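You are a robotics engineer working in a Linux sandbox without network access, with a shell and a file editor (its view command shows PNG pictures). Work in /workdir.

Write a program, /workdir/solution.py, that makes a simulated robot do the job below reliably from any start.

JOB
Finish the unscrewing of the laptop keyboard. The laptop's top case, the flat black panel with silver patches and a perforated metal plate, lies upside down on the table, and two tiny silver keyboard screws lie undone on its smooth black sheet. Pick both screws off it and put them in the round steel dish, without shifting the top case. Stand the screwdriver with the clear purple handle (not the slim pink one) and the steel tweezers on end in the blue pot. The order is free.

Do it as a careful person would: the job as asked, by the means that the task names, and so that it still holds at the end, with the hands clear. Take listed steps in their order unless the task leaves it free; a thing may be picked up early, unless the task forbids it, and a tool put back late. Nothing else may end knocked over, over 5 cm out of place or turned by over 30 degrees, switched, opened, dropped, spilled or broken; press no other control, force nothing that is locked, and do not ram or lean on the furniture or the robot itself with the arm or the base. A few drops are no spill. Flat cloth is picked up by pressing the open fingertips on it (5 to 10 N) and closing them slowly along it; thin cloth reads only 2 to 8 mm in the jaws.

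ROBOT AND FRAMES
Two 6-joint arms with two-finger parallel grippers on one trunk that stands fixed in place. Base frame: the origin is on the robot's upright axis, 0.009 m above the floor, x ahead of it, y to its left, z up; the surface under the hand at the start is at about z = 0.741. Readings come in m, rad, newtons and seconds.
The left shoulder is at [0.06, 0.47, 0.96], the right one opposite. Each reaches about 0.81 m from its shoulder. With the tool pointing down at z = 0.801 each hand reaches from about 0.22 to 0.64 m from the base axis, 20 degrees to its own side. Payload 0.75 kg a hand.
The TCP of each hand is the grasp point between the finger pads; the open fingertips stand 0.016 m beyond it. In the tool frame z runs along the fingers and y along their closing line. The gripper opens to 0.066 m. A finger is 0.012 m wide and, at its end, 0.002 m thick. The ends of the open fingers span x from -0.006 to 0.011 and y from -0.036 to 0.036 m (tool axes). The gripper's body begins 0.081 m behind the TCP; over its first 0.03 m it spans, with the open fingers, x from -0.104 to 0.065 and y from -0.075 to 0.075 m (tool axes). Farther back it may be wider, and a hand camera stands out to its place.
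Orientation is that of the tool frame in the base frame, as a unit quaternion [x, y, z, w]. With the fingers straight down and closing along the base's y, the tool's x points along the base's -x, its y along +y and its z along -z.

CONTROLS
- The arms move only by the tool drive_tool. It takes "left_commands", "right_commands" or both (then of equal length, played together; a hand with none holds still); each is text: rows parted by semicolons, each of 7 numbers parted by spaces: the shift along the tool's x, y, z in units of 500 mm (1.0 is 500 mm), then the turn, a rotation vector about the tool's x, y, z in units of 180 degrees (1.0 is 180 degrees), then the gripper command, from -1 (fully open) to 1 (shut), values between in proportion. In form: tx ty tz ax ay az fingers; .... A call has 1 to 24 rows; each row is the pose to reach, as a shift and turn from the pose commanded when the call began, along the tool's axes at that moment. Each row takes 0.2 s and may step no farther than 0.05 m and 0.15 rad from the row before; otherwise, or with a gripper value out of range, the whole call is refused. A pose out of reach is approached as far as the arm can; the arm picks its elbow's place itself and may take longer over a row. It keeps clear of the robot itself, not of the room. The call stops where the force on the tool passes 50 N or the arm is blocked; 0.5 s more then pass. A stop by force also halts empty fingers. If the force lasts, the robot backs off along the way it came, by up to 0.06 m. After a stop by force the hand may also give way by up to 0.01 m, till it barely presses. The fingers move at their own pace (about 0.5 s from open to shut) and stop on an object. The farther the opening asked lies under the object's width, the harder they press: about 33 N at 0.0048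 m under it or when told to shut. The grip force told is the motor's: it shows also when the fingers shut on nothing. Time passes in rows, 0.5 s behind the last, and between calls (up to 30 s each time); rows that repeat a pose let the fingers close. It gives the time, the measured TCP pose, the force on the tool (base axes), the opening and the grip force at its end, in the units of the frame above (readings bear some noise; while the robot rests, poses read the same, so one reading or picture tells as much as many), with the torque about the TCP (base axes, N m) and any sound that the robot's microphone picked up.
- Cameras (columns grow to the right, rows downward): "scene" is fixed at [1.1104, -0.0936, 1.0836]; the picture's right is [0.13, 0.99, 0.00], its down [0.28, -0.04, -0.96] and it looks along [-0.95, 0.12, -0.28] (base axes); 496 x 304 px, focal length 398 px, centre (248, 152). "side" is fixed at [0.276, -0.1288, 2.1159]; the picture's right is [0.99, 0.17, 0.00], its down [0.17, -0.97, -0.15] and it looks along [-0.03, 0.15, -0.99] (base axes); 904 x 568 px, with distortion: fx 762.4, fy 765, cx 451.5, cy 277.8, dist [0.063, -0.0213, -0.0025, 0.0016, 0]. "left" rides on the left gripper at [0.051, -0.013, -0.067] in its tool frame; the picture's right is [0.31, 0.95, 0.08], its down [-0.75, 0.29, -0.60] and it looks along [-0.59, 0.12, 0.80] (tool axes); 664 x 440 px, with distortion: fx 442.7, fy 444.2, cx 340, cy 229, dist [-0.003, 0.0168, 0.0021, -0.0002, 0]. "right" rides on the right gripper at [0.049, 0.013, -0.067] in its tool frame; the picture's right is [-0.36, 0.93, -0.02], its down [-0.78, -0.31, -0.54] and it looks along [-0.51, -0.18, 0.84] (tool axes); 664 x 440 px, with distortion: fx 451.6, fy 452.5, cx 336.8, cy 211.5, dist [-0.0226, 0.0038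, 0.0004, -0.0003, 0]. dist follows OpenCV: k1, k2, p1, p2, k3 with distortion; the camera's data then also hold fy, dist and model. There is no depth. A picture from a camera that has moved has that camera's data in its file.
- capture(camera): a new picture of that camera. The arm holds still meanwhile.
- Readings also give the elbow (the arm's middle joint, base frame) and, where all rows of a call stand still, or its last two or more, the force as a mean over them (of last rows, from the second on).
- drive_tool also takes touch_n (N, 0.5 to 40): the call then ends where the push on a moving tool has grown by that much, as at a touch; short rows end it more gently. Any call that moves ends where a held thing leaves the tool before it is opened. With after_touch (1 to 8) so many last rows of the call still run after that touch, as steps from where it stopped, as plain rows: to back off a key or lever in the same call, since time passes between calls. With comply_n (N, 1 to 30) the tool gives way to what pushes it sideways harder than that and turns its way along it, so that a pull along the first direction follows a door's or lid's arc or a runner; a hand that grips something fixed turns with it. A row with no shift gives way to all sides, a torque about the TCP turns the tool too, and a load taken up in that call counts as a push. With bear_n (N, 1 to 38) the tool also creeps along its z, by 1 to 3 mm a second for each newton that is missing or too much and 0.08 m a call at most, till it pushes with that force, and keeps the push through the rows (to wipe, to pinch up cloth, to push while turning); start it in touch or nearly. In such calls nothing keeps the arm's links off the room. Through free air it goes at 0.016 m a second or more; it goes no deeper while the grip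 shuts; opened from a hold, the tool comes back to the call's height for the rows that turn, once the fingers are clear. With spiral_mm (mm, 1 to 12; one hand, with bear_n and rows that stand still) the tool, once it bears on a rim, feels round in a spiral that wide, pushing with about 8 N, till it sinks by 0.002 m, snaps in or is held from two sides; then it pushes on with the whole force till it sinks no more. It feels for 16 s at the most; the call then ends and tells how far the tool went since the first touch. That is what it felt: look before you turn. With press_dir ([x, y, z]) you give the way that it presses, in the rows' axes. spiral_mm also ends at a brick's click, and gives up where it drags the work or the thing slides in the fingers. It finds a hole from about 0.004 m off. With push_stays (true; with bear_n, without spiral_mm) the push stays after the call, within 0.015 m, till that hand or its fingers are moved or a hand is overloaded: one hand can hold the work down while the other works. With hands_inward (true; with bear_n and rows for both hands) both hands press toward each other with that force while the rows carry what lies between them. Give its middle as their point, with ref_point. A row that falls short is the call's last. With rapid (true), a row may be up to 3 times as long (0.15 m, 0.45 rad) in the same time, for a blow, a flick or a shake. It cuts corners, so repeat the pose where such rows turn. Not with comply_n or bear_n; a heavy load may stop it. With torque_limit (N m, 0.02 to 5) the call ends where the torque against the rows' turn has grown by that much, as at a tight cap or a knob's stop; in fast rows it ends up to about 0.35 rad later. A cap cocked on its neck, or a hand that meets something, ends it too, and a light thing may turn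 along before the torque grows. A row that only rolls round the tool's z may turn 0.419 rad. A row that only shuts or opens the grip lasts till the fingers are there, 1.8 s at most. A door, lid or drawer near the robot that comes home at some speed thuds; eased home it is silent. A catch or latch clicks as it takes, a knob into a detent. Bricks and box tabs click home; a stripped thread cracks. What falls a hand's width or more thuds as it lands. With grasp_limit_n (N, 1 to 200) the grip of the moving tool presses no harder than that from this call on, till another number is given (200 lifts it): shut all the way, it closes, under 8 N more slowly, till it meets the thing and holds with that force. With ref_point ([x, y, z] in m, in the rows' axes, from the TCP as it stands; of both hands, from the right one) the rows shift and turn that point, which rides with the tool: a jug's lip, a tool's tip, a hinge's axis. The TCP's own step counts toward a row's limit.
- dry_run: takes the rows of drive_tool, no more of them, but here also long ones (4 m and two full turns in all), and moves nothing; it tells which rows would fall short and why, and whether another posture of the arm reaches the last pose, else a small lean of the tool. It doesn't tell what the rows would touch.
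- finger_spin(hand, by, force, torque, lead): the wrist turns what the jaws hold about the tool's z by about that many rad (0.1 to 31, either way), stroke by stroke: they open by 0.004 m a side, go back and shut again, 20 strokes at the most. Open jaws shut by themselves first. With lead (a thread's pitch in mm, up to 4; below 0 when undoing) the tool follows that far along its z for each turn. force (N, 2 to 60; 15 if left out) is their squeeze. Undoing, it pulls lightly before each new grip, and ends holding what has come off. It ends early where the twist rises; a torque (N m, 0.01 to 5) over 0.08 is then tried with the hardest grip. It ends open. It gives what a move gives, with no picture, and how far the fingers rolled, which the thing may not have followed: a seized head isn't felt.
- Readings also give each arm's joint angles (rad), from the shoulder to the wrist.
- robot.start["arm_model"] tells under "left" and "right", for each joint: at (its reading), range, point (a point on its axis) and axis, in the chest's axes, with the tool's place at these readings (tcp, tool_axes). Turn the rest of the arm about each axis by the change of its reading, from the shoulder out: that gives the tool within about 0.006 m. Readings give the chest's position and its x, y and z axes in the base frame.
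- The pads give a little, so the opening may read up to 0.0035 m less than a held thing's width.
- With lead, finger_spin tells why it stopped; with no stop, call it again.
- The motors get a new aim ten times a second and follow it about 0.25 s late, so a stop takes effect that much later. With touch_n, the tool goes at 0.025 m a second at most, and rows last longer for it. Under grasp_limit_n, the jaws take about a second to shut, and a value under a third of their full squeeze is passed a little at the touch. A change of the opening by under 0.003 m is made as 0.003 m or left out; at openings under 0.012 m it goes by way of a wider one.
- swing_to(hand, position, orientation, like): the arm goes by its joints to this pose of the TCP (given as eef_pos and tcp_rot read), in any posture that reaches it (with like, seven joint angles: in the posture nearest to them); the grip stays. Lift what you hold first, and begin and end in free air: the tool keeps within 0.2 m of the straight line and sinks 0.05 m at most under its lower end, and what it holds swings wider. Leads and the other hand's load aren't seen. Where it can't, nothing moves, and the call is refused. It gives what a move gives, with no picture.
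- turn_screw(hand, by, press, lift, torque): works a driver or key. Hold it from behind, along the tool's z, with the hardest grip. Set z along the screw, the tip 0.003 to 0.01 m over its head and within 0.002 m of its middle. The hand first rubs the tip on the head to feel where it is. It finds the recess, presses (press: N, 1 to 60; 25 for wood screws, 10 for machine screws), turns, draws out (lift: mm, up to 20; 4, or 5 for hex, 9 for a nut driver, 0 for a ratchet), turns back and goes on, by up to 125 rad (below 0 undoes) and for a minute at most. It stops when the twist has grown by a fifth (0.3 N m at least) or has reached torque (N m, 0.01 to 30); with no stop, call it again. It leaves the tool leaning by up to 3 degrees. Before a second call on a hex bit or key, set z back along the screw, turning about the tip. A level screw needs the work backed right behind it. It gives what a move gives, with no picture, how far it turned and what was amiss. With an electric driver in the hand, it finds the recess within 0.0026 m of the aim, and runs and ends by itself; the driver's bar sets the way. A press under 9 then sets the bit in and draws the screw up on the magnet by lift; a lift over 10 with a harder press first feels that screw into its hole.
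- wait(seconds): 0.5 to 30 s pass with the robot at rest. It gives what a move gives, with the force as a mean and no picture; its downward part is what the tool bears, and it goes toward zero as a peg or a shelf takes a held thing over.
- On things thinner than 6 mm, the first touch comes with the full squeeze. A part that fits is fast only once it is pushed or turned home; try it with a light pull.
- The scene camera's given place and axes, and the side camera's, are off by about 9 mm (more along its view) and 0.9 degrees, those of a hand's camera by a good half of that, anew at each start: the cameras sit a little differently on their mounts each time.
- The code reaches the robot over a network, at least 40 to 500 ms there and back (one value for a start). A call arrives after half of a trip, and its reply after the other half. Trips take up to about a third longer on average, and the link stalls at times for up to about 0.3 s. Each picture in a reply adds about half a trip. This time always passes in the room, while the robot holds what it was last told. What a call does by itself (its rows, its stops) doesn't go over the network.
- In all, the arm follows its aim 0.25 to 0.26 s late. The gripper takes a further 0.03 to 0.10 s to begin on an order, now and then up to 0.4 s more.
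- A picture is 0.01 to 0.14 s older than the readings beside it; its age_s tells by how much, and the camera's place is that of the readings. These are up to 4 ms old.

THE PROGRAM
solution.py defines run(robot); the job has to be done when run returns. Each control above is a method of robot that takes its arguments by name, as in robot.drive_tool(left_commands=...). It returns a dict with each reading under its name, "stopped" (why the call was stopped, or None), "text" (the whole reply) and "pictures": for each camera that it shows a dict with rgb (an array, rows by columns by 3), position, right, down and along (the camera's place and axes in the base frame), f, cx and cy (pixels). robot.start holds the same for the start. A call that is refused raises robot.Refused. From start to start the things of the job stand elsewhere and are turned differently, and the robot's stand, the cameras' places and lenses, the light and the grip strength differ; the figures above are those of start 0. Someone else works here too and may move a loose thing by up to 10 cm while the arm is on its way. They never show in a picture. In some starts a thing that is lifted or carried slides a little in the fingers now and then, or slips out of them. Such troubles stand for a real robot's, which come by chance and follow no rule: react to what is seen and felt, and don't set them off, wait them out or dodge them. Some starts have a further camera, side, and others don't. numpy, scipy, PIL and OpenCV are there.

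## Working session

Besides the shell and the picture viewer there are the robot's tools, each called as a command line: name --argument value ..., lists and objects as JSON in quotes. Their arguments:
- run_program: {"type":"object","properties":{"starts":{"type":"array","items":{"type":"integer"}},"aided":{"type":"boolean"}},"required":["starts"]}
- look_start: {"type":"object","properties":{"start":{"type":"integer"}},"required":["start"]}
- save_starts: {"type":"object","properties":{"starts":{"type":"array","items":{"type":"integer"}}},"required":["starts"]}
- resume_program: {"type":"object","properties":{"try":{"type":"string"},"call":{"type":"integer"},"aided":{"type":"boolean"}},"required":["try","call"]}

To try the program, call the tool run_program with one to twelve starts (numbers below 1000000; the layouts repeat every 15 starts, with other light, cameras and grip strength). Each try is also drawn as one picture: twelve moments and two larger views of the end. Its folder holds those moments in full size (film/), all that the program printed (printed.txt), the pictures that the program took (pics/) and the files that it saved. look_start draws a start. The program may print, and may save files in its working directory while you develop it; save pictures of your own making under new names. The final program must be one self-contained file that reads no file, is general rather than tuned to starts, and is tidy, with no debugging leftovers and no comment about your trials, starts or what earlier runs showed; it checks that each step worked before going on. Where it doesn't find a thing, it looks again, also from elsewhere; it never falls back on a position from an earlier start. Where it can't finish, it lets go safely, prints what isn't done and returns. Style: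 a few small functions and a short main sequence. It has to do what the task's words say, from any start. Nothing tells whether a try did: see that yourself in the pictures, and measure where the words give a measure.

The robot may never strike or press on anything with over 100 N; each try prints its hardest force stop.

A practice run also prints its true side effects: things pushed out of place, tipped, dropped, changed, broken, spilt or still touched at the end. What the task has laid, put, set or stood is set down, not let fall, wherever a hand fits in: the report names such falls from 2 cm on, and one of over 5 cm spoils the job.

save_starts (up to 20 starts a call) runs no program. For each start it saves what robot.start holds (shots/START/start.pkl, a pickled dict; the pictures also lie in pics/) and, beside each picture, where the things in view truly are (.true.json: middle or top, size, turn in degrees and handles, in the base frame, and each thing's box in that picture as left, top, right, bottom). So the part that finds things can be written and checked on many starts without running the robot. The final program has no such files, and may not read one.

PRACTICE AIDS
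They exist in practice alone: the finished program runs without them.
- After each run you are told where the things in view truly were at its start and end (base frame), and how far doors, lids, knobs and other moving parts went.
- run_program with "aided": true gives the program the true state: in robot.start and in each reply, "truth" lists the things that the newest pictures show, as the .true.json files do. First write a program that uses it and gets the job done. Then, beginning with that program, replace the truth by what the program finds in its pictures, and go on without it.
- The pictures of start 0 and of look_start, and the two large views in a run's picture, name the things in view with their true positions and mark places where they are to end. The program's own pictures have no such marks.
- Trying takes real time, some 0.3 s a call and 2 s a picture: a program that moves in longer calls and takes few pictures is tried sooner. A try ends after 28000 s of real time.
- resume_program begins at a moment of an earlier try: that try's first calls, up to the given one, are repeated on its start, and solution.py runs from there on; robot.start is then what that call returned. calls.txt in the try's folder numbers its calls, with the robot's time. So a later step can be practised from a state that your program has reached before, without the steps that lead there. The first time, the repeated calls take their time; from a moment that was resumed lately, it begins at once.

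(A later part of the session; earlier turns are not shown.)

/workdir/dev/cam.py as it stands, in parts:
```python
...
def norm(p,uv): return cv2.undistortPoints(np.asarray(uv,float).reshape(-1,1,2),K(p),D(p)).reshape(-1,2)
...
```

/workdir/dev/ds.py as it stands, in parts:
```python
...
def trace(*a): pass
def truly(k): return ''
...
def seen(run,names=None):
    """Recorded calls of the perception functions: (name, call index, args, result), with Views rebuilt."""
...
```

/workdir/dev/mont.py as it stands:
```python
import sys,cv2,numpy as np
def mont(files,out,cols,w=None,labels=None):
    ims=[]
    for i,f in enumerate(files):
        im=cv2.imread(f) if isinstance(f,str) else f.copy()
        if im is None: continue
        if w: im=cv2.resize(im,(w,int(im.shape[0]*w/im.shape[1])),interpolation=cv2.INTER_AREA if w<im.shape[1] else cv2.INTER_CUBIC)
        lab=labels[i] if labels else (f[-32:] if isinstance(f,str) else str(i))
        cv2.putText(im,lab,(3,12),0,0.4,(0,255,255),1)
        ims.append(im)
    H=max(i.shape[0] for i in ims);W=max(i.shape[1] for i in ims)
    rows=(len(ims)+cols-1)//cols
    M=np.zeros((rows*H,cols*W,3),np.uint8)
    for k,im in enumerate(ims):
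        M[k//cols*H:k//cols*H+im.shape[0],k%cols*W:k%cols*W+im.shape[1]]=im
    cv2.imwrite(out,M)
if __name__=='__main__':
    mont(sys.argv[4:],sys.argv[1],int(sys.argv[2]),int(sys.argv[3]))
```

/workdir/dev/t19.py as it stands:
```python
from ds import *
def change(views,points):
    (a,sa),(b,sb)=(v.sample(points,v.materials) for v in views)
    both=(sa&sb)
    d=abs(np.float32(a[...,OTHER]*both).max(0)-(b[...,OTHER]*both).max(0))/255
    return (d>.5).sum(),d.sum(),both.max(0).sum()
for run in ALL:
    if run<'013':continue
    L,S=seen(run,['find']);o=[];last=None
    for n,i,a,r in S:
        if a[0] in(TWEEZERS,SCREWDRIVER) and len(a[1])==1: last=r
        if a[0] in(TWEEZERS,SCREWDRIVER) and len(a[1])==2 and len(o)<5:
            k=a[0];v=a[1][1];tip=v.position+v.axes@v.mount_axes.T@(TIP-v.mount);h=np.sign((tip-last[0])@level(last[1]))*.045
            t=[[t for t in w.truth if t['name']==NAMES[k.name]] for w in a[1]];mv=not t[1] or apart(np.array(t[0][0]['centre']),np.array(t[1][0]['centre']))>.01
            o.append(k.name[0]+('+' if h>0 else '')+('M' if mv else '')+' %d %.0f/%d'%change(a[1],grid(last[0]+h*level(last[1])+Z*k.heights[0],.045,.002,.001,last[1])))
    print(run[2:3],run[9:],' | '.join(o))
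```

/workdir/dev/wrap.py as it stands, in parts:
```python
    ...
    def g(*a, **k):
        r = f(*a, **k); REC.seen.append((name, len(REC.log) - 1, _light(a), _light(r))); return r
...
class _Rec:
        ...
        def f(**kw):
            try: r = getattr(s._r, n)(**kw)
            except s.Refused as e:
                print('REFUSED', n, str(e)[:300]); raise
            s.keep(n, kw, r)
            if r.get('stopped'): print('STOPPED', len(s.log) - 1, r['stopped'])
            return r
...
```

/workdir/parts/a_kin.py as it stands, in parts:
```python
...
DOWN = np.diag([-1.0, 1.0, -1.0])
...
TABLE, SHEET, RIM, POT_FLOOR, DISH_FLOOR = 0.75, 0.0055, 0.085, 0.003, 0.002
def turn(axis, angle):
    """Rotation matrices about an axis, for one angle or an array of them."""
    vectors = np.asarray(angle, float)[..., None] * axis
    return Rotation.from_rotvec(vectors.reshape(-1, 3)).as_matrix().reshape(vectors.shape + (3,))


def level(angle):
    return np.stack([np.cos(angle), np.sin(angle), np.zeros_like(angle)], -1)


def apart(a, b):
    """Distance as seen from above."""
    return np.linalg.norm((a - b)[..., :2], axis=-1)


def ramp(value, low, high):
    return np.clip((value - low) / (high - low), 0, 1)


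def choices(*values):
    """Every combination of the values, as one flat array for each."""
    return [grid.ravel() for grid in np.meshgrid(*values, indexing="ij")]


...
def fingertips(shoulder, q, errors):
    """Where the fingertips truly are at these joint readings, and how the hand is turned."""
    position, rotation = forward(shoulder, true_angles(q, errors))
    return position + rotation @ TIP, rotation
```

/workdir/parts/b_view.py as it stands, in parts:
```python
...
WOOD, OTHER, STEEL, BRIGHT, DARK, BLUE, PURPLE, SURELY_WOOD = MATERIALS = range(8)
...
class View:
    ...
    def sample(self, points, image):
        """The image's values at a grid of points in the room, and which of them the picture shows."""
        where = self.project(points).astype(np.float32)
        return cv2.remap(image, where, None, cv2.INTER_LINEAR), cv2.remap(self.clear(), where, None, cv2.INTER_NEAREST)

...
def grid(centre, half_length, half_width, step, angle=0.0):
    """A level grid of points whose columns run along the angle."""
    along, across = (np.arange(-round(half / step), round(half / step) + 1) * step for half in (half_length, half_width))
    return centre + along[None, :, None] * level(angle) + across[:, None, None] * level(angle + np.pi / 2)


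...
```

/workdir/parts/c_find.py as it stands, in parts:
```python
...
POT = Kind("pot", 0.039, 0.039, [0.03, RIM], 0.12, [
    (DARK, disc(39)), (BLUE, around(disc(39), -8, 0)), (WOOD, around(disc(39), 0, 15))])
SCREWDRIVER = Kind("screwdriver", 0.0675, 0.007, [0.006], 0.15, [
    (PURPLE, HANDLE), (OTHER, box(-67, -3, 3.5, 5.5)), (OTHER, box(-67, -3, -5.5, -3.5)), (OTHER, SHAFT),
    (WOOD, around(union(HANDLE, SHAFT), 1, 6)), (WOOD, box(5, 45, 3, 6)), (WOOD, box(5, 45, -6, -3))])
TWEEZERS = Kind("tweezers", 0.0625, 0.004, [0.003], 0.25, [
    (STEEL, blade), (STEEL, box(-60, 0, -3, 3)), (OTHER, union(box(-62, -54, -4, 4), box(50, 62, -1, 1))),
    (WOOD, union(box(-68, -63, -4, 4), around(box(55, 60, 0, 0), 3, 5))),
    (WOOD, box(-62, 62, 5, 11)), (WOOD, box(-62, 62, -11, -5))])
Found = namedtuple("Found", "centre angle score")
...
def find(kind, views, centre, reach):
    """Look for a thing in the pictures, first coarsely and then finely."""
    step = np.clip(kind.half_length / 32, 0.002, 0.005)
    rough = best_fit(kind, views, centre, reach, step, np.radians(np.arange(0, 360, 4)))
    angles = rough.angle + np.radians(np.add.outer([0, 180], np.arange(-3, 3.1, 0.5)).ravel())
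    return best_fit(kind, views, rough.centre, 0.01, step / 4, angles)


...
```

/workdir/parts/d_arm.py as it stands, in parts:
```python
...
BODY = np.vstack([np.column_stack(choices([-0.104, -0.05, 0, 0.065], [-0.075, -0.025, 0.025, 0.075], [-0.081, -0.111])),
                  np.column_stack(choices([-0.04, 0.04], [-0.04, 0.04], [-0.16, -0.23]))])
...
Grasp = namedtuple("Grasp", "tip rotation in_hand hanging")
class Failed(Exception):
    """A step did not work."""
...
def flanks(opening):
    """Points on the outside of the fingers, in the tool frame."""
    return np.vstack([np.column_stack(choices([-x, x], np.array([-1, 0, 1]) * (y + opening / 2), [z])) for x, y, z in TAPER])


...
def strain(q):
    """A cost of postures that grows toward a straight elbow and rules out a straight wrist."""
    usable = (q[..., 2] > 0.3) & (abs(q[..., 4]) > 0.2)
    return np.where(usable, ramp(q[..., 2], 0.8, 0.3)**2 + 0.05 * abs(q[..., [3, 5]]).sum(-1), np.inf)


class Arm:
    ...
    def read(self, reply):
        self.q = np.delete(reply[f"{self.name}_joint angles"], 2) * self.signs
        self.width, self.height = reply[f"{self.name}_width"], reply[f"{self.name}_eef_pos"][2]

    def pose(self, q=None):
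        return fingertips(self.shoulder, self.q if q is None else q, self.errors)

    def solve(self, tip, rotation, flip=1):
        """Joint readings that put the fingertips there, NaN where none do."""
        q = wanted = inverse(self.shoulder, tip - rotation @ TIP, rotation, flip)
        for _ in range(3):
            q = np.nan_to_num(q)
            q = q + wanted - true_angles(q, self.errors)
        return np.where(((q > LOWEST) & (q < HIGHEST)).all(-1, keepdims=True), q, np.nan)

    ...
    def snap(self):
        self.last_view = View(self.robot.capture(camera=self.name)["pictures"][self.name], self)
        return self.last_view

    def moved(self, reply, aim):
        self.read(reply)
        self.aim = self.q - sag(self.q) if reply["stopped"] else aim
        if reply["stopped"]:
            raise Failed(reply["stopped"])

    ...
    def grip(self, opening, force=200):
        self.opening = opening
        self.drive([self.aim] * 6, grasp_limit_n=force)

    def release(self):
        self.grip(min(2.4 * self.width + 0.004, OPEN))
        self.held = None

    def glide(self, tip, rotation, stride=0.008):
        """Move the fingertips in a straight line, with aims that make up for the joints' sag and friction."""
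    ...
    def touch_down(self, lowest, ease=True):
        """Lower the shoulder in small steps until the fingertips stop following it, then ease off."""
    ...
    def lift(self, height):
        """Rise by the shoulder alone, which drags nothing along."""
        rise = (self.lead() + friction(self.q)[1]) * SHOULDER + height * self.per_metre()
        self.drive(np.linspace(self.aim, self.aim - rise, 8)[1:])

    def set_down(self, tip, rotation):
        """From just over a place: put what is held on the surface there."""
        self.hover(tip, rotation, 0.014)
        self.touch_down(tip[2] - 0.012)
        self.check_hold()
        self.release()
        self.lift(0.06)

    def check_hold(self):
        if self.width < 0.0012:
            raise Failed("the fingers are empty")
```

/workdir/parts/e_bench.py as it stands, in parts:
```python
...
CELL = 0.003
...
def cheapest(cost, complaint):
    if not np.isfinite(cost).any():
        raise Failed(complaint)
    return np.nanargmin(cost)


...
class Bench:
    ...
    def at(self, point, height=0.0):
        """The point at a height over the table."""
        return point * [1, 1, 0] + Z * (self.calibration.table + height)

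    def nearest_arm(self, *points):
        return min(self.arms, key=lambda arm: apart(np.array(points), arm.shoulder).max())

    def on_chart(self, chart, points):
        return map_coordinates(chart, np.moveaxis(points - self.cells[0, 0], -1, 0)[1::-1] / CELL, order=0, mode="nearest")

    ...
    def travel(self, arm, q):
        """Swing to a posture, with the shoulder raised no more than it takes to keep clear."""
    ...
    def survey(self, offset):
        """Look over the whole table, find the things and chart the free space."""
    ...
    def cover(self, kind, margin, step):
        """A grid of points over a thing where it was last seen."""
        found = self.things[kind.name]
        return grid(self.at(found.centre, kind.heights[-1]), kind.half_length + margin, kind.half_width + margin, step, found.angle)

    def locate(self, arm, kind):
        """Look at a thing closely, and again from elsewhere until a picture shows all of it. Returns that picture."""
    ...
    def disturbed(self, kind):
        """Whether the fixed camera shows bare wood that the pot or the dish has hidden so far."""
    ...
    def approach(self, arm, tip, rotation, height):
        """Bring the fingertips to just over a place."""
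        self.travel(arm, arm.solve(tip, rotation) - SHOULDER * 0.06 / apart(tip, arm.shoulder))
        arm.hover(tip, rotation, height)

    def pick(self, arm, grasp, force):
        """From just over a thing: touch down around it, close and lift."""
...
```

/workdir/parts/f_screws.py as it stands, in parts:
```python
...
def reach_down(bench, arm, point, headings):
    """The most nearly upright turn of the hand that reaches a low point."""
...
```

View /workdir/v/m.png

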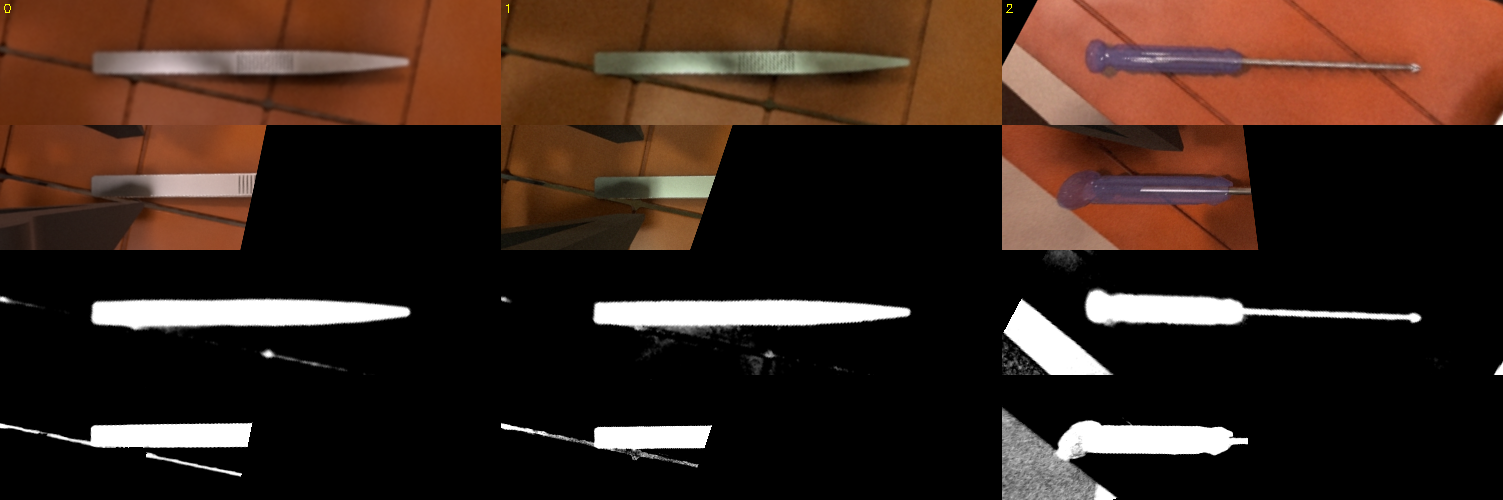

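```bash
cd /workdir/dev && python3 - <<'E'
s=open('t19.py').read()
s=s.replace("    return (d>.5).sum(),d.sum(),both.max(0).sum()","    d=cv2.absdiff(a[...,OTHER],b[...,OTHER])*both/255\n    return d.mean(0).sum(),d.min(0).sum(),both.max(0).sum()")
open('t19.py','w').write(s)
E
python3 t19.py | tr '\n' ';'
```

```text
3 60 t 5 4/76 | s 10 8/86;3 61 t 5 0/90 | s 4 3/86 | s 5 4/88 | s 4 4/89 | s 5 4/88;3 62 t 0 0/85 | s 6 6/77;3 63 t 0 0/64 | s 4 3/62;3 64 t 1 1/91 | s 2 0/88;3 65 t 0 1/91 | s 2 0/79 | s 4 0/78;3 66 t 7 5/75 | s 1 0/91;3 67 t 1 1/91 | s 2 2/77;4 68 t 3 2/67 | s 2 0/91;4 69 t 0 0/60 | s 3 3/80;4 70 t 0 0/39 | t 1 1/44 | t 0 0/40 | t+ 2 0/91 | s 0 0/87;4 71 t 0 0/91 | s 2 1/91;4 72 tM 37 36/65 | t 1 1/65 | s 4 4/87;4 73 t 0 0/73 | t 2 2/57 | s 5 5/61;4 74 t 1 1/73 | s 4 4/78;4 75 t 2 2/85 | s 12 8/91 | s 13 9/91 | s 13 9/91 | s 10 8/91;4 77 t 0 0/84 | s 6 5/90;4 78 t 0 0/86 | s 3 3/84;4 79 tM 52 51/79 | t 1 1/82 | s 1 1/90;6 28 tM 61 61/90 | t+ 1 1/32 | t 1 2/90 | t 0 0/72 | s 5 5/79;6 64 tM 63 63/91 | t+ 2 2/91 | s 5 2/91;6 68 t 3 2/65 | s 5 4/91;6 70 t+ 2 0/90 | t+M 31 9/91 | t+ 1 0/89 | s 0 0/87;6 71 t 0 0/91 | t 0 0/91 | t 0 0/91 | t 1 0/91 | t 0 0/91;6 75 t 3 3/79 | s 11 6/89;6 76 t 3 0/74 | s 3 3/91;6 78 t 0 1/85 | s 3 3/85;
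```

```bash
cd /workdir/dev && cat > ../parts/g_tools.py <<'E'


# ---------------------------------------------------------------- the screwdriver and the tweezers

# Where each may be held, measured back from its middle; how far the hand may roll there; the cost of that hold.
HOLDS = {TWEEZERS.name: [(0.052, 0.1, 0.3), (0.042, 0.14, 0), (0.005, 0.2, 1)],
         SCREWDRIVER.name: [(0.042, 0.6, 0), (0.032, 0.6, 0.5), (0.012, 0.6, 1)]}
PULL = 0.06


def grasps(bench, arm, kind):
    """The best ways in which an arm can take a lying tool, each with its cost."""
    found = bench.things[kind.name]
    index, pitch, roll, side = choices(range(3), np.radians(np.arange(-35, 46, 5)), np.linspace(-1, 1, 13), [0, np.pi])
    hold, most_roll, cost = np.array(HOLDS[kind.name])[index].T
    in_hand = turn(X, roll * most_roll) @ turn(Y, -pitch) @ turn(Z, side) @ DOWN
    rotation = turn(Z, found.angle) @ in_hand
    tip = bench.at(found.centre) - np.outer(hold, level(found.angle)) + np.outer(abs(in_hand[:, 2, :2]) @ [0.005, 0.014], Z)
    room = np.minimum(bench.room(tip, rotation, BODY, bulky=0), bench.room(tip, rotation, flanks(0.03), bulky=-1, flat=-1))
    cost += strain(arm.solve(tip, rotation)) + pitch**2 + 1.3 * abs(roll) + np.where(room > 0, 4 * ramp(room, 0.015, 0)**2, np.inf)
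    for earlier in bench.tried:
        cost += ramp(np.linalg.norm(rotation - earlier.rotation, axis=(1, 2)) + 10 * apart(tip, earlier.tip), 0.4, 0)
    return [(cost[i], Grasp(tip[i], rotation[i], in_hand[i], kind.half_length + hold[i])) for i in np.argsort(cost)[:200]]


def insertion(bench, arm, grasp):
    """The cost, the pose and the posture high above it, of the best way to stand a held tool on the pot's floor."""
    heading, lean, flip = choices(np.radians(np.arange(0, 360, 5)), [-0.3, -0.2, 0.2, 0.3], [1, -1])
    frame = turn(Z, heading) @ turn(Y, np.pi / 2 + lean)
    up, rotation = -frame[..., 0], frame @ grasp.in_hand
    tip = bench.at(bench.things[POT.name].centre, POT_FLOOR) + grasp.hanging * up
    if bench.leaning:  # Pass by the side of the tool that leans across the pot.
        along, aside = level(bench.leaning[-1]), level(bench.leaning[-1] + np.pi / 2)
        tip -= np.outer(np.copysign(0.013, up @ aside), aside) + np.outer(0.02 * up @ along, along)
    low, high = (arm.solve(tip + Z * rise, rotation, flip) for rise in (0, 0.12))
    room = np.min([bench.room(tip + Z * rise, rotation, np.vstack([BODY, flanks(0.022)]), bulky=0) for rise in (0, 0.025, 0.05)], 0)
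    cost = (strain(low) + strain(high) + 0.5 * np.nan_to_num(abs(high - low).max(1))**2 + 0.3 - abs(lean)
            + np.where(room > 0.004, 2 * ramp(room, 0.025, 0), np.inf) + 2 * ramp(bench.room(tip, rotation, BODY), 0.02, 0))
    best = np.argmin(cost)
    return cost[best], tip[best], rotation[best], high[best]


def near_pot(bench, arm):
    return apart(bench.things[POT.name].centre, arm.shoulder) < 0.84


def best_grasp(bench, arm, kind):
    """The cost and the grasp with which an arm best takes a tool; one that cannot go on to the pot is the last resort."""
    lowest, best = 100 + apart(bench.things[kind.name].centre, arm.shoulder), None
    for cost, grasp in grasps(bench, arm, kind):
        if cost < lowest:
            cost += min(insertion(bench, arm, grasp)[0], 20) if near_pot(bench, arm) else 20
        if cost < lowest:
            lowest, best = cost, grasp
    return lowest, best


def draw_nearer(bench, arm, kind):
    """Slide a tool that lies too far out for a grasp toward the arm, under the shut fingertips."""
    found = bench.things[kind.name]
    outward = np.arctan2(*(found.centre - arm.shoulder)[1::-1])
    pulls = -PULL * level(outward + np.radians([0, -15, 15, -30, 30, -45, 45]))
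    way = bench.cover(kind, 0, 0.01).reshape(-1, 1, 1, 3) + np.multiply.outer([0.5, 1], pulls)
    pull = pulls[ramp(bench.on_chart(bench.to_anything, way), 0.012, 0).sum((0, 1)).argmin()]
    spot = found.centre - 0.03 * np.cos(found.angle - outward) * level(found.angle) + 0.004 * level(outward)
    tip, rotation = reach_down(bench, arm, bench.at(spot, kind.heights[0]), [outward, outward + np.pi])
    arm.grip(0)
    bench.approach(arm, tip, rotation, 0.018)
    arm.touch_down(tip[2] - 0.015, ease=False)
    trace('draw', (arm.pose()[0] - tip) * 1000, pull * 1000, rotation[2], truly(kind))
    arm.glide(arm.pose()[0] + pull, rotation, 0.003, press=0.005)
    arm.lift(0.05)
    bench.things[kind.name] = found._replace(centre=found.centre + pull)


def pass_on(bench, arm, kind):
    """Lay the held tool on a free spot from which the arm nearer to the pot can take it by its end."""
    grasp, taker = arm.held, bench.nearest_arm(bench.things[POT.name].centre)
    spots = bench.cells[::5, ::5][bench.to_anything[::5, ::5] > 0.025]
    spots = spots[(apart(spots, arm.shoulder) < 0.72) & (apart(spots, taker.shoulder) < 0.75)]
    index, angle = choices(range(len(spots)), np.radians(np.arange(0, 360, 10)))
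    tip, rotation = spots[index] * [1, 1, 0] + Z * grasp.tip[2], turn(Z, angle) @ grasp.in_hand
    centre = tip + (grasp.hanging - kind.half_length) * level(angle)
    free = np.min([bench.on_chart(bench.to_anything, centre + length * level(angle)) for length in np.linspace(-0.065, 0.065, 9)], 0)
    end, ways = centre - 0.048 * level(angle), [turn(Z, angle + np.pi) @ turn(Y, pitch) @ DOWN for pitch in (0, 0.2, 0.4)]
    taking = np.min([strain(taker.solve(end, way)) + 3 * ramp(bench.room(end, way, BODY), 0.02, 0) for way in ways], 0)
    cost = strain(arm.solve(tip, rotation)) + 2 * taking + 2 * ramp(free, 0.05, 0.015) + apart(tip, grasp.tip)
    best = cheapest(np.where((free > 0.012) & (bench.room(tip, rotation, BODY) > 0), cost, np.inf), "there is no free spot to lay it on")
    trace('pass', tip[best], np.degrees(angle[best]), free[best], taking[best], cost[best])
    bench.approach(arm, tip[best], rotation[best], 0.035)
    arm.set_down(tip[best], rotation[best])
    bench.things[kind.name] = Found(centre[best], angle[best], 0.0)


def shifted(before, after, points):
    """Whether two pictures differ in where they show bare wood on a strip of points."""
    (first, seen), (second, seen_again) = (view.sample(points, view.materials) for view in (before, after))
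    trace('shifted', np.mean(cv2.absdiff(first, second)[..., WOOD] * (seen & seen_again)) / 255)
    return np.mean(cv2.absdiff(first, second)[..., WOOD] * (seen & seen_again)) > 0.22 * 255


def take_tool(bench, kind):
    arm = min(bench.arms, key=lambda arm: best_grasp(bench, arm, kind)[0])
    if near_pot(bench, arm):
        bench.locate(arm, POT)
    for _ in range(4):
        view = bench.locate(arm, kind)
        cost, grasp = best_grasp(bench, arm, kind)
        if grasp:
            break
        draw_nearer(bench, arm, kind)
    else:
        raise Failed("the tool stays out of reach")
    trace('plan', cost, arm.name, grasp.hanging * 1000, np.degrees(np.arcsin(grasp.in_hand[:2, 2])), grasp.in_hand[0, 0])
    bench.tried.append(grasp)
    inward = (arm.shoulder - grasp.tip) / apart(arm.shoulder, grasp.tip)
    arm.grip(2 * kind.half_width * (1 + 1.2 * inward[2] * abs(inward[:2] @ grasp.rotation[:2, 1])) + 0.015)
    bench.approach(arm, grasp.tip, grasp.rotation, 0.018)
    if shifted(view, arm.snap(), grid(bench.at(grasp.tip, kind.heights[0]), 0.045, 0.002, 0.001, bench.things[kind.name].angle)):
        raise Failed("the tool has been moved")
    bench.pick(arm, grasp, 25)
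    return arm


def lower_into_pot(bench, arm):
    """Stand the held tool on the pot's floor and let go, unless the pot is seen to have been moved."""
    cost, tip, rotation, high = insertion(bench, arm, arm.held)
    if cost == np.inf:
        raise Failed("the pot is out of reach")
    bench.travel(arm, high)
    arm.check_hold()
    for rise in (0.1, 0.06, 0):
        arm.glide(tip + rise * Z, rotation, 0.006)
        if bench.disturbed(POT):
            arm.glide(*arm.pose(high))
            return False
    trace('down', rotation[2], (arm.pose()[0] - tip) * 1000, arm.width * 1000, truly(TWEEZERS), truly(SCREWDRIVER))
    up = -rotation @ arm.held.in_hand[0]
    arm.release()
    arm.glide(tip + 0.07 * Z - 0.02 * rotation[:, 2], rotation)
    bench.leaning.append(np.arctan2(up[1], up[0]))
    return True


def stand_tool(bench, kind):
    """Stand a tool on end in the pot, laying it down for a better grasp or the other arm if need be."""
    arm = take_tool(bench, kind)
    if insertion(bench, arm, arm.held)[0] == np.inf:
        pass_on(bench, arm, kind)
        arm = take_tool(bench, kind)
    while not lower_into_pot(bench, arm):
        bench.locate(arm, POT)
    lying = find(kind, [bench.locate(arm, POT)], bench.at(bench.things[POT.name].centre), 0.2)
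    trace('END', lying.score, truly(kind), truly(POT))
    if lying.score > kind.least and apart(lying.centre, bench.things[POT.name].centre) > POT.half_width:
        bench.things[kind.name] = lying
        raise Failed("the tool lies beside the pot")
E
cat > t21.py <<'E'
"""offline: relay planning with a real chart"""
from ds import *
import ds
def bench_of(run):
    L,S=seen(run,['find']);V=S[0][2][1];B=Bench(NS(start=L[0][2]));B.calibration.table=S[0][2][2][2]
    B.sweep=lambda arm,o:[v for v in V if v.arm.name==arm.name];B.calibration.learn=lambda v:None;B.survey(0);return B
if __name__=='__main__':
  ds.trace=lambda *a:print(*a) if a[0]=='pass' else None
  ims=[]
  for run in sys.argv[1:]:
    B=bench_of(run);B.approach=lambda *a:None;k=TWEEZERS
    im=cv2.cvtColor(np.uint8(np.clip(B.to_anything*5000,0,255)),cv2.COLOR_GRAY2BGR)
    P=lambda p:tuple(np.int32((p-B.cells[0,0])[:2]/CELL))
    for a in B.arms:
        for r in(.6,.7):cv2.circle(im,P(a.shoulder),int(r/CELL),(255,0,0))
    for it in range(2):
        t=time.time();arm=min(B.arms,key=lambda a:best_grasp(B,a,k)[0]);c,g=best_grasp(B,arm,k);f=B.things[k.name]
        cv2.arrowedLine(im,P(f.centre-.06*level(f.angle)),P(f.centre+.06*level(f.angle)),(0,255*it,255),2)
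        print(run,arm.name,round(c,2),g and (g.hanging,np.degrees(np.arcsin(g.in_hand[:2,2])),g.in_hand[0,0].round()),round(time.time()-t,1))
        if c<20 or not g:break
        arm.held=g;arm.set_down=lambda *a:None
        try: pass_on(B,arm,k)
        except Failed as e: print(e);break
    ims.append(im[::-1])
  mont(ims,'/workdir/v/m.png',4)
E
python3 t21.py 016_start28 016_start64 014_start73 016_start70
```

```text
016_start28 right 20.27 (np.float64(0.10450000000000001), array([15.,  0.]), np.float64(1.0)) 0.0
pass [0.35 0.03 0.75] 80.0 0.036 0.03746053303334051 1.3599902655233356
016_start28 left 0.5 (np.float64(0.11449999999999999), array([5., 0.]), np.float64(1.0)) 2.8
016_start64 right 0.82 (np.float64(0.11449999999999999), array([20.,  0.]), np.float64(1.0)) 6.0
014_start73 right 20.27 (np.float64(0.10450000000000001), array([15.,  0.]), np.float64(1.0)) 0.0
pass [0.36 0.09 0.75] 80.0 0.0365907 0.04120834825610968 1.3714908784684492
014_start73 left 0.5 (np.float64(0.11449999999999999), array([5., 0.]), np.float64(1.0)) 3.0
016_start70 left 100.66 None 0.0
```

View /workdir/v/m.png

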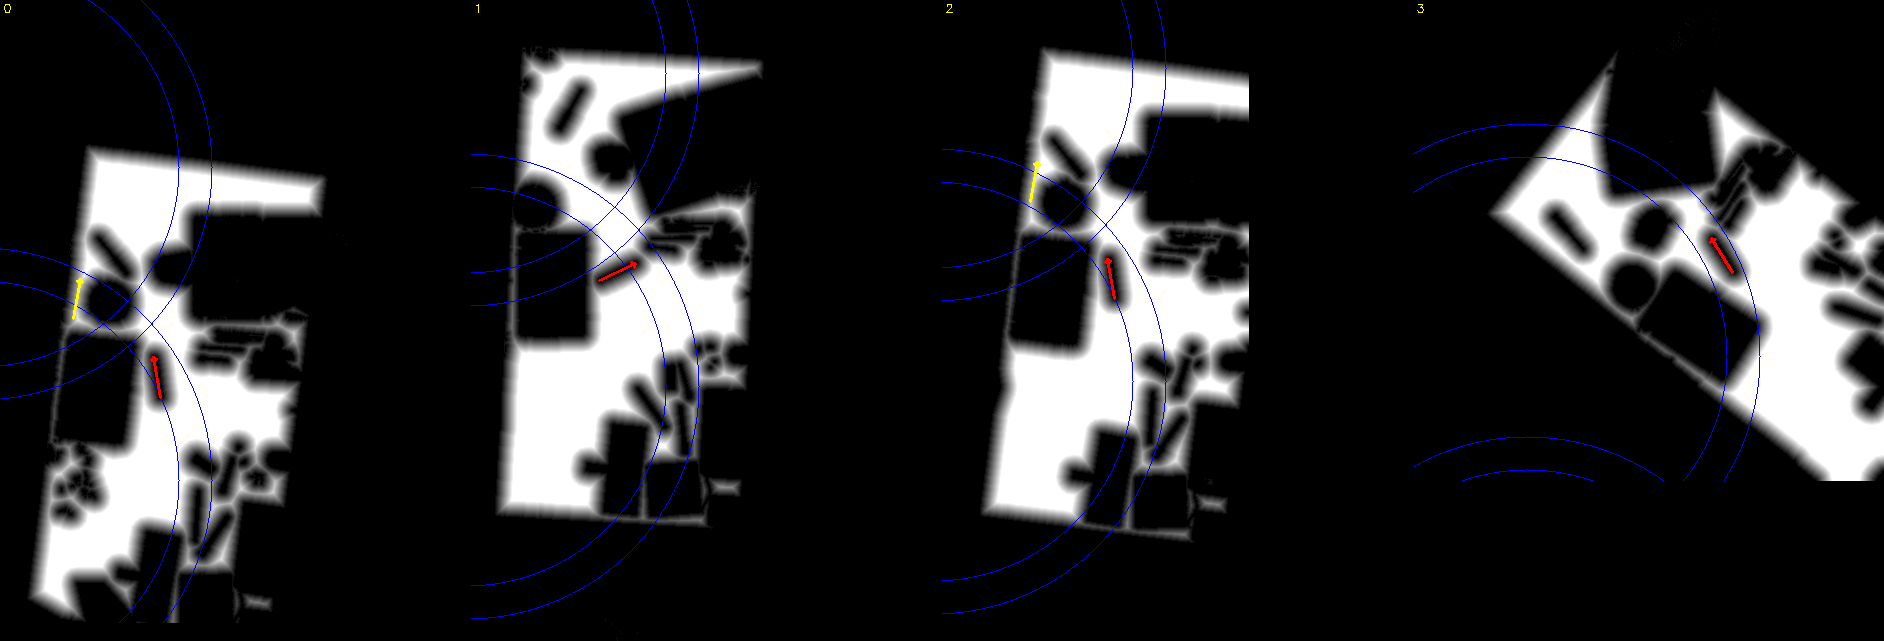

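```bash
cd /workdir && cat parts/*.py dev/wrap.py > solution.py && python3 -c "import solution"
```

```text
(no output)
```

run_program --starts '[70,28,73,64,55,71]' --aided true

```text
start 70: the program ran to its end; ended at 282 s after 227 calls; force stops 0; side effects: none; picture: runs/017_start70/film.png
truly, at the start (base frame, m): steel screw dish middle [0.368, 0.671, 0.771], turned 59.0 degrees; clear purple screwdriver middle [0.182, 0.838, 0.765], turned -50.0 degrees; blue tool pot middle [0.417, 0.827, 0.802], turned -92.0 degrees; steel tweezers middle [0.643, 0.766, 0.76], turned 124.0 degrees; old laptop keyboard middle [0.563, 0.549, 0.763], turned -34.0 degrees; laptop top case middle [0.566, 0.556, 0.764], turned -34.0 degrees; silver foil tape middle [0.599, 0.565, 0.766], turned to -0.0 degrees (shut 0.0, open 150.0); touchpad ribbon fold middle [0.539, 0.638, 0.77], turned to -0.0 degrees (shut 0.0, open 80.0); touchpad ribbon end middle [0.531, 0.659, 0.775], turned to -0.0 degrees (shut 0.0, open 80.0); touchpad ribbon root middle [0.566, 0.632, 0.768], turned to -0.5 degrees (shut 0.0, open 80.0); keyboard ribbon root middle [0.593, 0.614, 0.771], turned to -1.8 degrees (shut 0.0, open 80.0); keyboard ribbon fold middle [0.598, 0.624, 0.776], turned to -1.6 degrees (shut 0.0, open 80.0); keyboard ribbon end middle [0.604, 0.637, 0.781], turned to -0.0 degrees (shut 0.0, open 80.0)
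truly, at the end (base frame, m): steel screw dish middle [0.37, 0.666, 0.771], turned 59.0 degrees; clear purple screwdriver middle [0.182, 0.838, 0.765], turned -50.0 degrees; blue tool pot middle [0.417, 0.827, 0.802], turned -92.0 degrees; steel tweezers middle [0.625, 0.856, 0.76], turned 124.0 degrees; tweezer leaf middle [0.628, 0.851, 0.765], turned to -0.0 degrees (shut 0.0, open 3.0); yellow-capped precision screwdriver middle [0.682, 0.897, 0.765], turned 58.0 degrees; keyboard ribbon end middle [0.604, 0.638, 0.781], turned to -0.3 degrees (shut 0.0, open 80.0); keyboard ribbon fold middle [0.598, 0.624, 0.776], turned to -2.3 degrees (shut 0.0, open 80.0); touchpad ribbon end middle [0.531, 0.659, 0.774], turned to -0.1 degrees (shut 0.0, open 80.0); touchpad ribbon root middle [0.566, 0.632, 0.768], turned to -1.0 degrees (shut 0.0, open 80.0); keyboard ribbon root middle [0.594, 0.614, 0.771], turned to -2.5 degrees (shut 0.0, open 80.0); touchpad ribbon fold middle [0.539, 0.638, 0.77], turned to -0.5 degrees (shut 0.0, open 80.0); slim pink screwdriver middle [0.667, 0.925, 0.763], turned -124.0 degrees; thick black screwdriver middle [0.666, 0.975, 0.769], turned 57.0 degrees; long black and orange screwdriver middle [0.655, 0.99, 0.768], turned 53.0 degrees; silver foil tape middle [0.599, 0.565, 0.766], turned to -0.0 degrees (shut 0.0, open 150.0)
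truly, parts that move: silver foil tape turns from 0 (shut) to 150 (open) degrees: -0 at the start, -0 to -0 on the way, -0 at the end; touchpad ribbon fold turns from 0 (shut) to 80 (open) degrees: -0 at the start, -0.5 to -0 on the way, -0.5 at the end; touchpad ribbon end turns from 0 (shut) to 80 (open) degrees: -0 at the start, -0.1 to -0 on the way, -0.1 at the end; touchpad ribbon root turns from 0 (shut) to 80 (open) degrees: -0.5 at the start, -1 to -0.5 on the way, -1 at the end; keyboard ribbon root turns from 0 (shut) to 80 (open) degrees: -1.8 at the start, -2.5 to -1.8 on the way, -2.5 at the end; keyboard ribbon fold turns from 0 (shut) to 80 (open) degrees: -1.6 at the start, -2.3 to -1.6 on the way, -2.3 at the end; keyboard ribbon end turns from 0 (shut) to 80 (open) degrees: -0 at the start, -0.3 to -0 on the way, -0.3 at the end; laptop screen lid turns from 0 (shut) to 130 (open) degrees: 94.2 at the start, 94.2 to 94.2 on the way, 94.2 at the end

start 28: the program ran to its end; ended at 463 s after 378 calls; force stops 0; side effects: none; picture: runs/017_start28/film.png
truly, at the start (base frame, m): steel screw dish middle [0.445, 0.067, 0.762], turned -79.0 degrees; clear purple screwdriver middle [0.461, 0.203, 0.756], turned 129.0 degrees; blue tool pot middle [0.62, 0.166, 0.793], turned 119.0 degrees; steel tweezers middle [0.599, -0.158, 0.751], turned 100.0 degrees; old laptop keyboard middle [0.406, -0.196, 0.754], turned -97.0 degrees; laptop top case middle [0.413, -0.195, 0.755], turned -97.0 degrees; touchpad ribbon fold middle [0.475, -0.134, 0.761], turned to -0.0 degrees (shut 0.0, open 80.0); touchpad ribbon end middle [0.49, -0.117, 0.766], turned to -0.0 degrees (shut 0.0, open 80.0); silver foil tape middle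 [0.436, -0.22, 0.757], turned to -0.0 degrees (shut 0.0, open 150.0); touchpad ribbon root middle [0.482, -0.161, 0.759], turned to -0.5 degrees (shut 0.0, open 80.0); keyboard ribbon root middle [0.477, -0.193, 0.762], turned to -1.8 degrees (shut 0.0, open 80.0); keyboard ribbon fold middle [0.488, -0.193, 0.767], turned to -1.6 degrees (shut 0.0, open 80.0); keyboard ribbon end middle [0.503, -0.192, 0.772], turned to -0.0 degrees (shut 0.0, open 80.0); right laptop speaker middle [0.712, 0.113, 0.758], turned -90.0 degrees; left laptop speaker middle [0.719, 0.233, 0.758], turned -90.0 degrees
truly, at the end (base frame, m): steel screw dish middle [0.438, 0.071, 0.762], turned -80.0 degrees; keyboard screw middle [0.438, 0.057, 0.756], turned -31.0 degrees; clear purple screwdriver middle [0.627, 0.156, 0.808], turned 158.0 degrees; blue tool pot middle [0.622, 0.165, 0.793], turned 120.0 degrees; steel tweezers middle [0.629, 0.167, 0.804], turned 153.0 degrees
truly, parts that move: touchpad ribbon fold turns from 0 (shut) to 80 (open) degrees: -0 at the start, -0.3 to -0 on the way, -0.3 at the end; touchpad ribbon end turns from 0 (shut) to 80 (open) degrees: -0 at the start, -0 to -0 on the way, -0 at the end; silver foil tape turns from 0 (shut) to 150 (open) degrees: -0 at the start, -0 to -0 on the way, -0 at the end; touchpad ribbon root turns from 0 (shut) to 80 (open) degrees: -0.5 at the start, -0.8 to -0.5 on the way, -0.8 at the end; keyboard ribbon root turns from 0 (shut) to 80 (open) degrees: -1.8 at the start, -2.3 to -1.8 on the way, -2.3 at the end; keyboard ribbon fold turns from 0 (shut) to 80 (open) degrees: -1.6 at the start, -2.1 to -1.6 on the way, -2.1 at the end; keyboard ribbon end turns from 0 (shut) to 80 (open) degrees: -0 at the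 start, -0.2 to -0 on the way, -0.2 at the end; tweezer leaf turns from 0 (shut) to 3 (open) degrees: -0 at the start, -0 to 2.2 on the way, -0 at the end

start 73: the program ran to its end; ended at 752 s after 591 calls; force stops 5, the hardest at 67 N; side effects: none; picture: runs/017_start73/film.png
truly, at the start (base frame, m): steel screw dish middle [0.445, 0.067, 0.762], turned -79.0 degrees; clear purple screwdriver middle [0.461, 0.203, 0.756], turned 129.0 degrees; blue tool pot middle [0.62, 0.166, 0.793], turned 119.0 degrees; steel tweezers middle [0.599, -0.158, 0.751], turned 100.0 degrees; old laptop keyboard middle [0.406, -0.196, 0.754], turned -97.0 degrees; laptop top case middle [0.413, -0.195, 0.755], turned -97.0 degrees; touchpad ribbon fold middle [0.475, -0.134, 0.761], turned to -0.0 degrees (shut 0.0, open 80.0); silver foil tape middle [0.436, -0.22, 0.757], turned to -0.0 degrees (shut 0.0, open 150.0); touchpad ribbon end middle [0.49, -0.117, 0.766], turned to -0.0 degrees (shut 0.0, open 80.0); touchpad ribbon root middle [0.482, -0.161, 0.759], turned to -0.5 degrees (shut 0.0, open 80.0); keyboard ribbon root middle [0.477, -0.193, 0.762], turned to -1.8 degrees (shut 0.0, open 80.0); keyboard ribbon fold middle [0.488, -0.193, 0.767], turned to -1.6 degrees (shut 0.0, open 80.0); keyboard ribbon end middle [0.503, -0.192, 0.772], turned to -0.0 degrees (shut 0.0, open 80.0); tweezer leaf middle [0.6, -0.163, 0.756], turned to -0.0 degrees (shut 0.0, open 3.0)
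truly, at the end (base frame, m): steel screw dish middle [0.44, 0.069, 0.762], turned -79.0 degrees; clear purple screwdriver middle [0.625, 0.161, 0.808], turned 144.0 degrees; blue tool pot middle [0.62, 0.166, 0.793], turned 119.0 degrees; steel tweezers middle [0.426, 0.07, 0.777], turned 97.0 degrees
truly, parts that move: touchpad ribbon fold turns from 0 (shut) to 80 (open) degrees: -0 at the start, -0.5 to -0 on the way, -0.5 at the end; silver foil tape turns from 0 (shut) to 150 (open) degrees: -0 at the start, -0 to -0 on the way, -0 at the end; touchpad ribbon end turns from 0 (shut) to 80 (open) degrees: -0 at the start, -0.1 to -0 on the way, -0.1 at the end; touchpad ribbon root turns from 0 (shut) to 80 (open) degrees: -0.5 at the start, -1 to -0.5 on the way, -1 at the end; keyboard ribbon root turns from 0 (shut) to 80 (open) degrees: -1.8 at the start, -2.5 to -1.8 on the way, -2.5 at the end; keyboard ribbon fold turns from 0 (shut) to 80 (open) degrees: -1.6 at the start, -2.3 to -1.6 on the way, -2.3 at the end; keyboard ribbon end turns from 0 (shut) to 80 (open) degrees: -0 at the start, -0.2 to -0 on the way, -0.2 at the end; tweezer leaf turns from 0 (shut) to 3 (open) degrees: -0 at the start, -0 to 0.4 on the way, -0 at the end

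start 64: the program ran to its end; ended at 504 s after 353 calls; force stops 0; side effects: none; picture: runs/017_start64/film.png
truly, at the start (base frame, m): steel screw dish middle [0.266, 0.066, 0.766], turned 175.0 degrees; clear purple screwdriver middle [0.374, 0.363, 0.76], turned 61.0 degrees; blue tool pot middle [0.48, 0.212, 0.797], turned -105.0 degrees; steel tweezers middle [0.523, -0.124, 0.755], turned 26.0 degrees; keyboard ribbon end middle [0.412, -0.151, 0.776], turned to -0.0 degrees (shut 0.0, open 80.0); keyboard ribbon fold middle [0.397, -0.154, 0.771], turned to -1.6 degrees (shut 0.0, open 80.0); touchpad ribbon fold middle [0.376, -0.097, 0.765], turned to -0.0 degrees (shut 0.0, open 80.0); touchpad ribbon end middle [0.389, -0.079, 0.77], turned to -0.0 degrees (shut 0.0, open 80.0); keyboard ribbon root middle [0.387, -0.156, 0.766], turned to -1.8 degrees (shut 0.0, open 80.0); touchpad ribbon root middle [0.387, -0.123, 0.763], turned to -0.5 degrees (shut 0.0, open 80.0); laptop top case middle [0.324, -0.166, 0.759], turned -89.0 degrees; silver foil tape middle [0.349, -0.188, 0.761], turned to -0.0 degrees (shut 0.0, open 150.0); old laptop keyboard middle [0.316, -0.167, 0.758], turned -89.0 degrees; tweezer leaf middle [0.518, -0.126, 0.76], turned to -0.0 degrees (shut 0.0, open 3.0); yellow-capped precision screwdriver middle [0.662, -0.053, 0.76], turned -7.0 degrees; screwdriver bit middle [0.687, -0.078, 0.757], turned 23.0 degrees
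truly, at the end (base frame, m): keyboard screw middle [0.267, 0.074, 0.76], turned 111.0 degrees; steel screw dish middle [0.266, 0.062, 0.766], turned 175.0 degrees; clear purple screwdriver middle [0.477, 0.222, 0.812], turned -43.0 degrees; blue tool pot middle [0.479, 0.213, 0.797], turned -105.0 degrees; steel tweezers middle [0.466, 0.193, 0.82], turned 61.0 degrees; tweezer leaf middle [0.464, 0.187, 0.823], turned to -0.0 degrees (shut 0.0, open 3.0)
truly, parts that move: keyboard ribbon end turns from 0 (shut) to 80 (open) degrees: -0 at the start, -0.2 to -0 on the way, -0.2 at the end; keyboard ribbon fold turns from 0 (shut) to 80 (open) degrees: -1.6 at the start, -2.1 to -1.6 on the way, -2.1 at the end; touchpad ribbon fold turns from 0 (shut) to 80 (open) degrees: -0 at the start, -0.3 to -0 on the way, -0.3 at the end; touchpad ribbon end turns from 0 (shut) to 80 (open) degrees: -0 at the start, -0 to -0 on the way, -0 at the end; keyboard ribbon root turns from 0 (shut) to 80 (open) degrees: -1.8 at the start, -2.2 to -1.8 on the way, -2.2 at the end; touchpad ribbon root turns from 0 (shut) to 80 (open) degrees: -0.5 at the start, -0.9 to -0.5 on the way, -0.9 at the end; silver foil tape turns from 0 (shut) to 150 (open) degrees: -0 at the start, -0 to -0 on the way, -0 at the end; tweezer leaf turns from 0 (shut) to 3 (open) degrees: -0 at the start, -0 to 0.1 on the way, -0 at the end

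start 55: the program ran to its end; ended at 317 s after 227 calls; force stops 0; side effects: the hand isn't clear of tweezers; picture: runs/017_start55/film.png
truly, at the start (base frame, m): steel screw dish middle [0.368, 0.671, 0.771], turned 59.0 degrees; clear purple screwdriver middle [0.182, 0.838, 0.765], turned -50.0 degrees; blue tool pot middle [0.417, 0.827, 0.802], turned -92.0 degrees; steel tweezers middle [0.643, 0.766, 0.76], turned 124.0 degrees
truly, at the end (base frame, m): steel screw dish middle [0.369, 0.666, 0.771], turned 59.0 degrees; clear purple screwdriver middle [0.182, 0.838, 0.765], turned -50.0 degrees; blue tool pot middle [0.417, 0.827, 0.802], turned -92.0 degrees; steel tweezers middle [0.59, 0.837, 0.76], turned 124.0 degrees; tweezer leaf middle [0.593, 0.833, 0.765], turned to -0.0 degrees (shut 0.0, open 3.0); yellow-capped precision screwdriver middle [0.682, 0.897, 0.765], turned 58.0 degrees; keyboard ribbon end middle [0.604, 0.638, 0.78], turned to -0.3 degrees (shut 0.0, open 80.0); screwdriver bit middle [0.717, 0.888, 0.762], turned 93.0 degrees; keyboard ribbon fold middle [0.597, 0.624, 0.776], turned to -2.5 degrees (shut 0.0, open 80.0); touchpad ribbon end middle [0.531, 0.659, 0.774], turned to -0.1 degrees (shut 0.0, open 80.0); touchpad ribbon root middle [0.566, 0.632, 0.768], turned to -1.1 degrees (shut 0.0, open 80.0); dark case screw middle [0.739, 0.895, 0.762], turned -45.0 degrees; keyboard ribbon root middle [0.593, 0.614, 0.771], turned to -2.6 degrees (shut 0.0, open 80.0); touchpad ribbon fold middle [0.539, 0.638, 0.77], turned to -0.5 degrees (shut 0.0, open 80.0); slim pink screwdriver middle [0.667, 0.925, 0.763], turned -124.0 degrees; thick black screwdriver middle [0.666, 0.975,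 0.769], turned 57.0 degrees
truly, parts that move: touchpad ribbon end turns from 0 (shut) to 80 (open) degrees: -0 at the start, -0.1 to -0 on the way, -0.1 at the end; touchpad ribbon fold turns from 0 (shut) to 80 (open) degrees: -0 at the start, -0.5 to -0 on the way, -0.5 at the end; touchpad ribbon root turns from 0 (shut) to 80 (open) degrees: -0.5 at the start, -1.1 to -0.5 on the way, -1.1 at the end; laptop screen lid turns from 0 (shut) to 130 (open) degrees: 94.2 at the start, 94.2 to 94.2 on the way, 94.2 at the end; tweezer leaf turns from 0 (shut) to 3 (open) degrees: -0 at the start, -0 to -0 on the way, -0 at the end; keyboard ribbon end turns from 0 (shut) to 80 (open) degrees: -0 at the start, -0.3 to -0 on the way, -0.3 at the end; keyboard ribbon fold turns from 0 (shut) to 80 (open) degrees: -1.6 at the start, -2.5 to -1.6 on the way, -2.5 at the end; keyboard ribbon root turns from 0 (shut) to 80 (open) degrees: -1.8 at the start, -2.6 to -1.8 on the way, -2.6 at the end

start 71: the program ran to its end; ended at 358 s after 273 calls; force stops 0; side effects: none; picture: runs/017_start71/film.png
truly, at the start (base frame, m): steel screw dish middle [0.539, -0.503, 0.77], turned 44.0 degrees; keyboard screw middle [0.391, -0.637, 0.766], turned 16.0 degrees; clear purple screwdriver middle [0.723, -0.276, 0.764], turned 49.0 degrees; blue tool pot middle [0.801, -0.525, 0.802], turned -101.0 degrees; steel tweezers middle [0.657, -0.718, 0.76], turned 6.0 degrees; old laptop keyboard middle [0.423, -0.702, 0.762], turned -130.0 degrees; laptop top case middle [0.429, -0.706, 0.763], turned -130.0 degrees; touchpad ribbon fold middle [0.514, -0.687, 0.77], turned to -0.0 degrees (shut 0.0, open 80.0); touchpad ribbon end middle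 [0.535, -0.681, 0.774], turned to -0.0 degrees (shut 0.0, open 80.0); silver foil tape middle [0.434, -0.739, 0.765], turned to -0.0 degrees (shut 0.0, open 150.0); touchpad ribbon root middle [0.504, -0.714, 0.767], turned to -0.5 degrees (shut 0.0, open 80.0); keyboard ribbon root middle [0.483, -0.739, 0.77], turned to -1.8 degrees (shut 0.0, open 80.0); keyboard ribbon fold middle [0.493, -0.744, 0.775], turned to -1.6 degrees (shut 0.0, open 80.0); keyboard ribbon end middle [0.506, -0.752, 0.781], turned to -0.0 degrees (shut 0.0, open 80.0)
truly, at the end (base frame, m): steel screw dish middle [0.538, -0.508, 0.77], turned 44.0 degrees; clear purple screwdriver middle [0.811, -0.529, 0.817], turned -160.0 degrees; blue tool pot middle [0.801, -0.525, 0.802], turned -101.0 degrees; steel tweezers middle [0.794, -0.524, 0.816], turned -11.0 degrees; old laptop keyboard middle [0.422, -0.703, 0.762], turned -129.0 degrees
truly, parts that move: touchpad ribbon fold turns from 0 (shut) to 80 (open) degrees: -0 at the start, -0.5 to -0 on the way, -0.5 at the end; touchpad ribbon end turns from 0 (shut) to 80 (open) degrees: -0 at the start, -0.1 to -0 on the way, -0.1 at the end; silver foil tape turns from 0 (shut) to 150 (open) degrees: -0 at the start, -0 to -0 on the way, -0 at the end; touchpad ribbon root turns from 0 (shut) to 80 (open) degrees: -0.5 at the start, -1.1 to -0.5 on the way, -1.1 at the end; keyboard ribbon root turns from 0 (shut) to 80 (open) degrees: -1.8 at the start, -2.5 to -1.8 on the way, -2.5 at the end; keyboard ribbon fold turns from 0 (shut) to 80 (open) degrees: -1.6 at the start, -2.4 to -1.6 on the way, -2.4 at the end; keyboard ribbon end turns from 0 (shut) to 80 (open) degrees: -0 at the start, -0.3 to -0 on the way, -0.3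 at the end; tweezer leaf turns from 0 (shut) to 3 (open) degrees: -0 at the start, -0 to 0.2 on the way, -0 at the end
```

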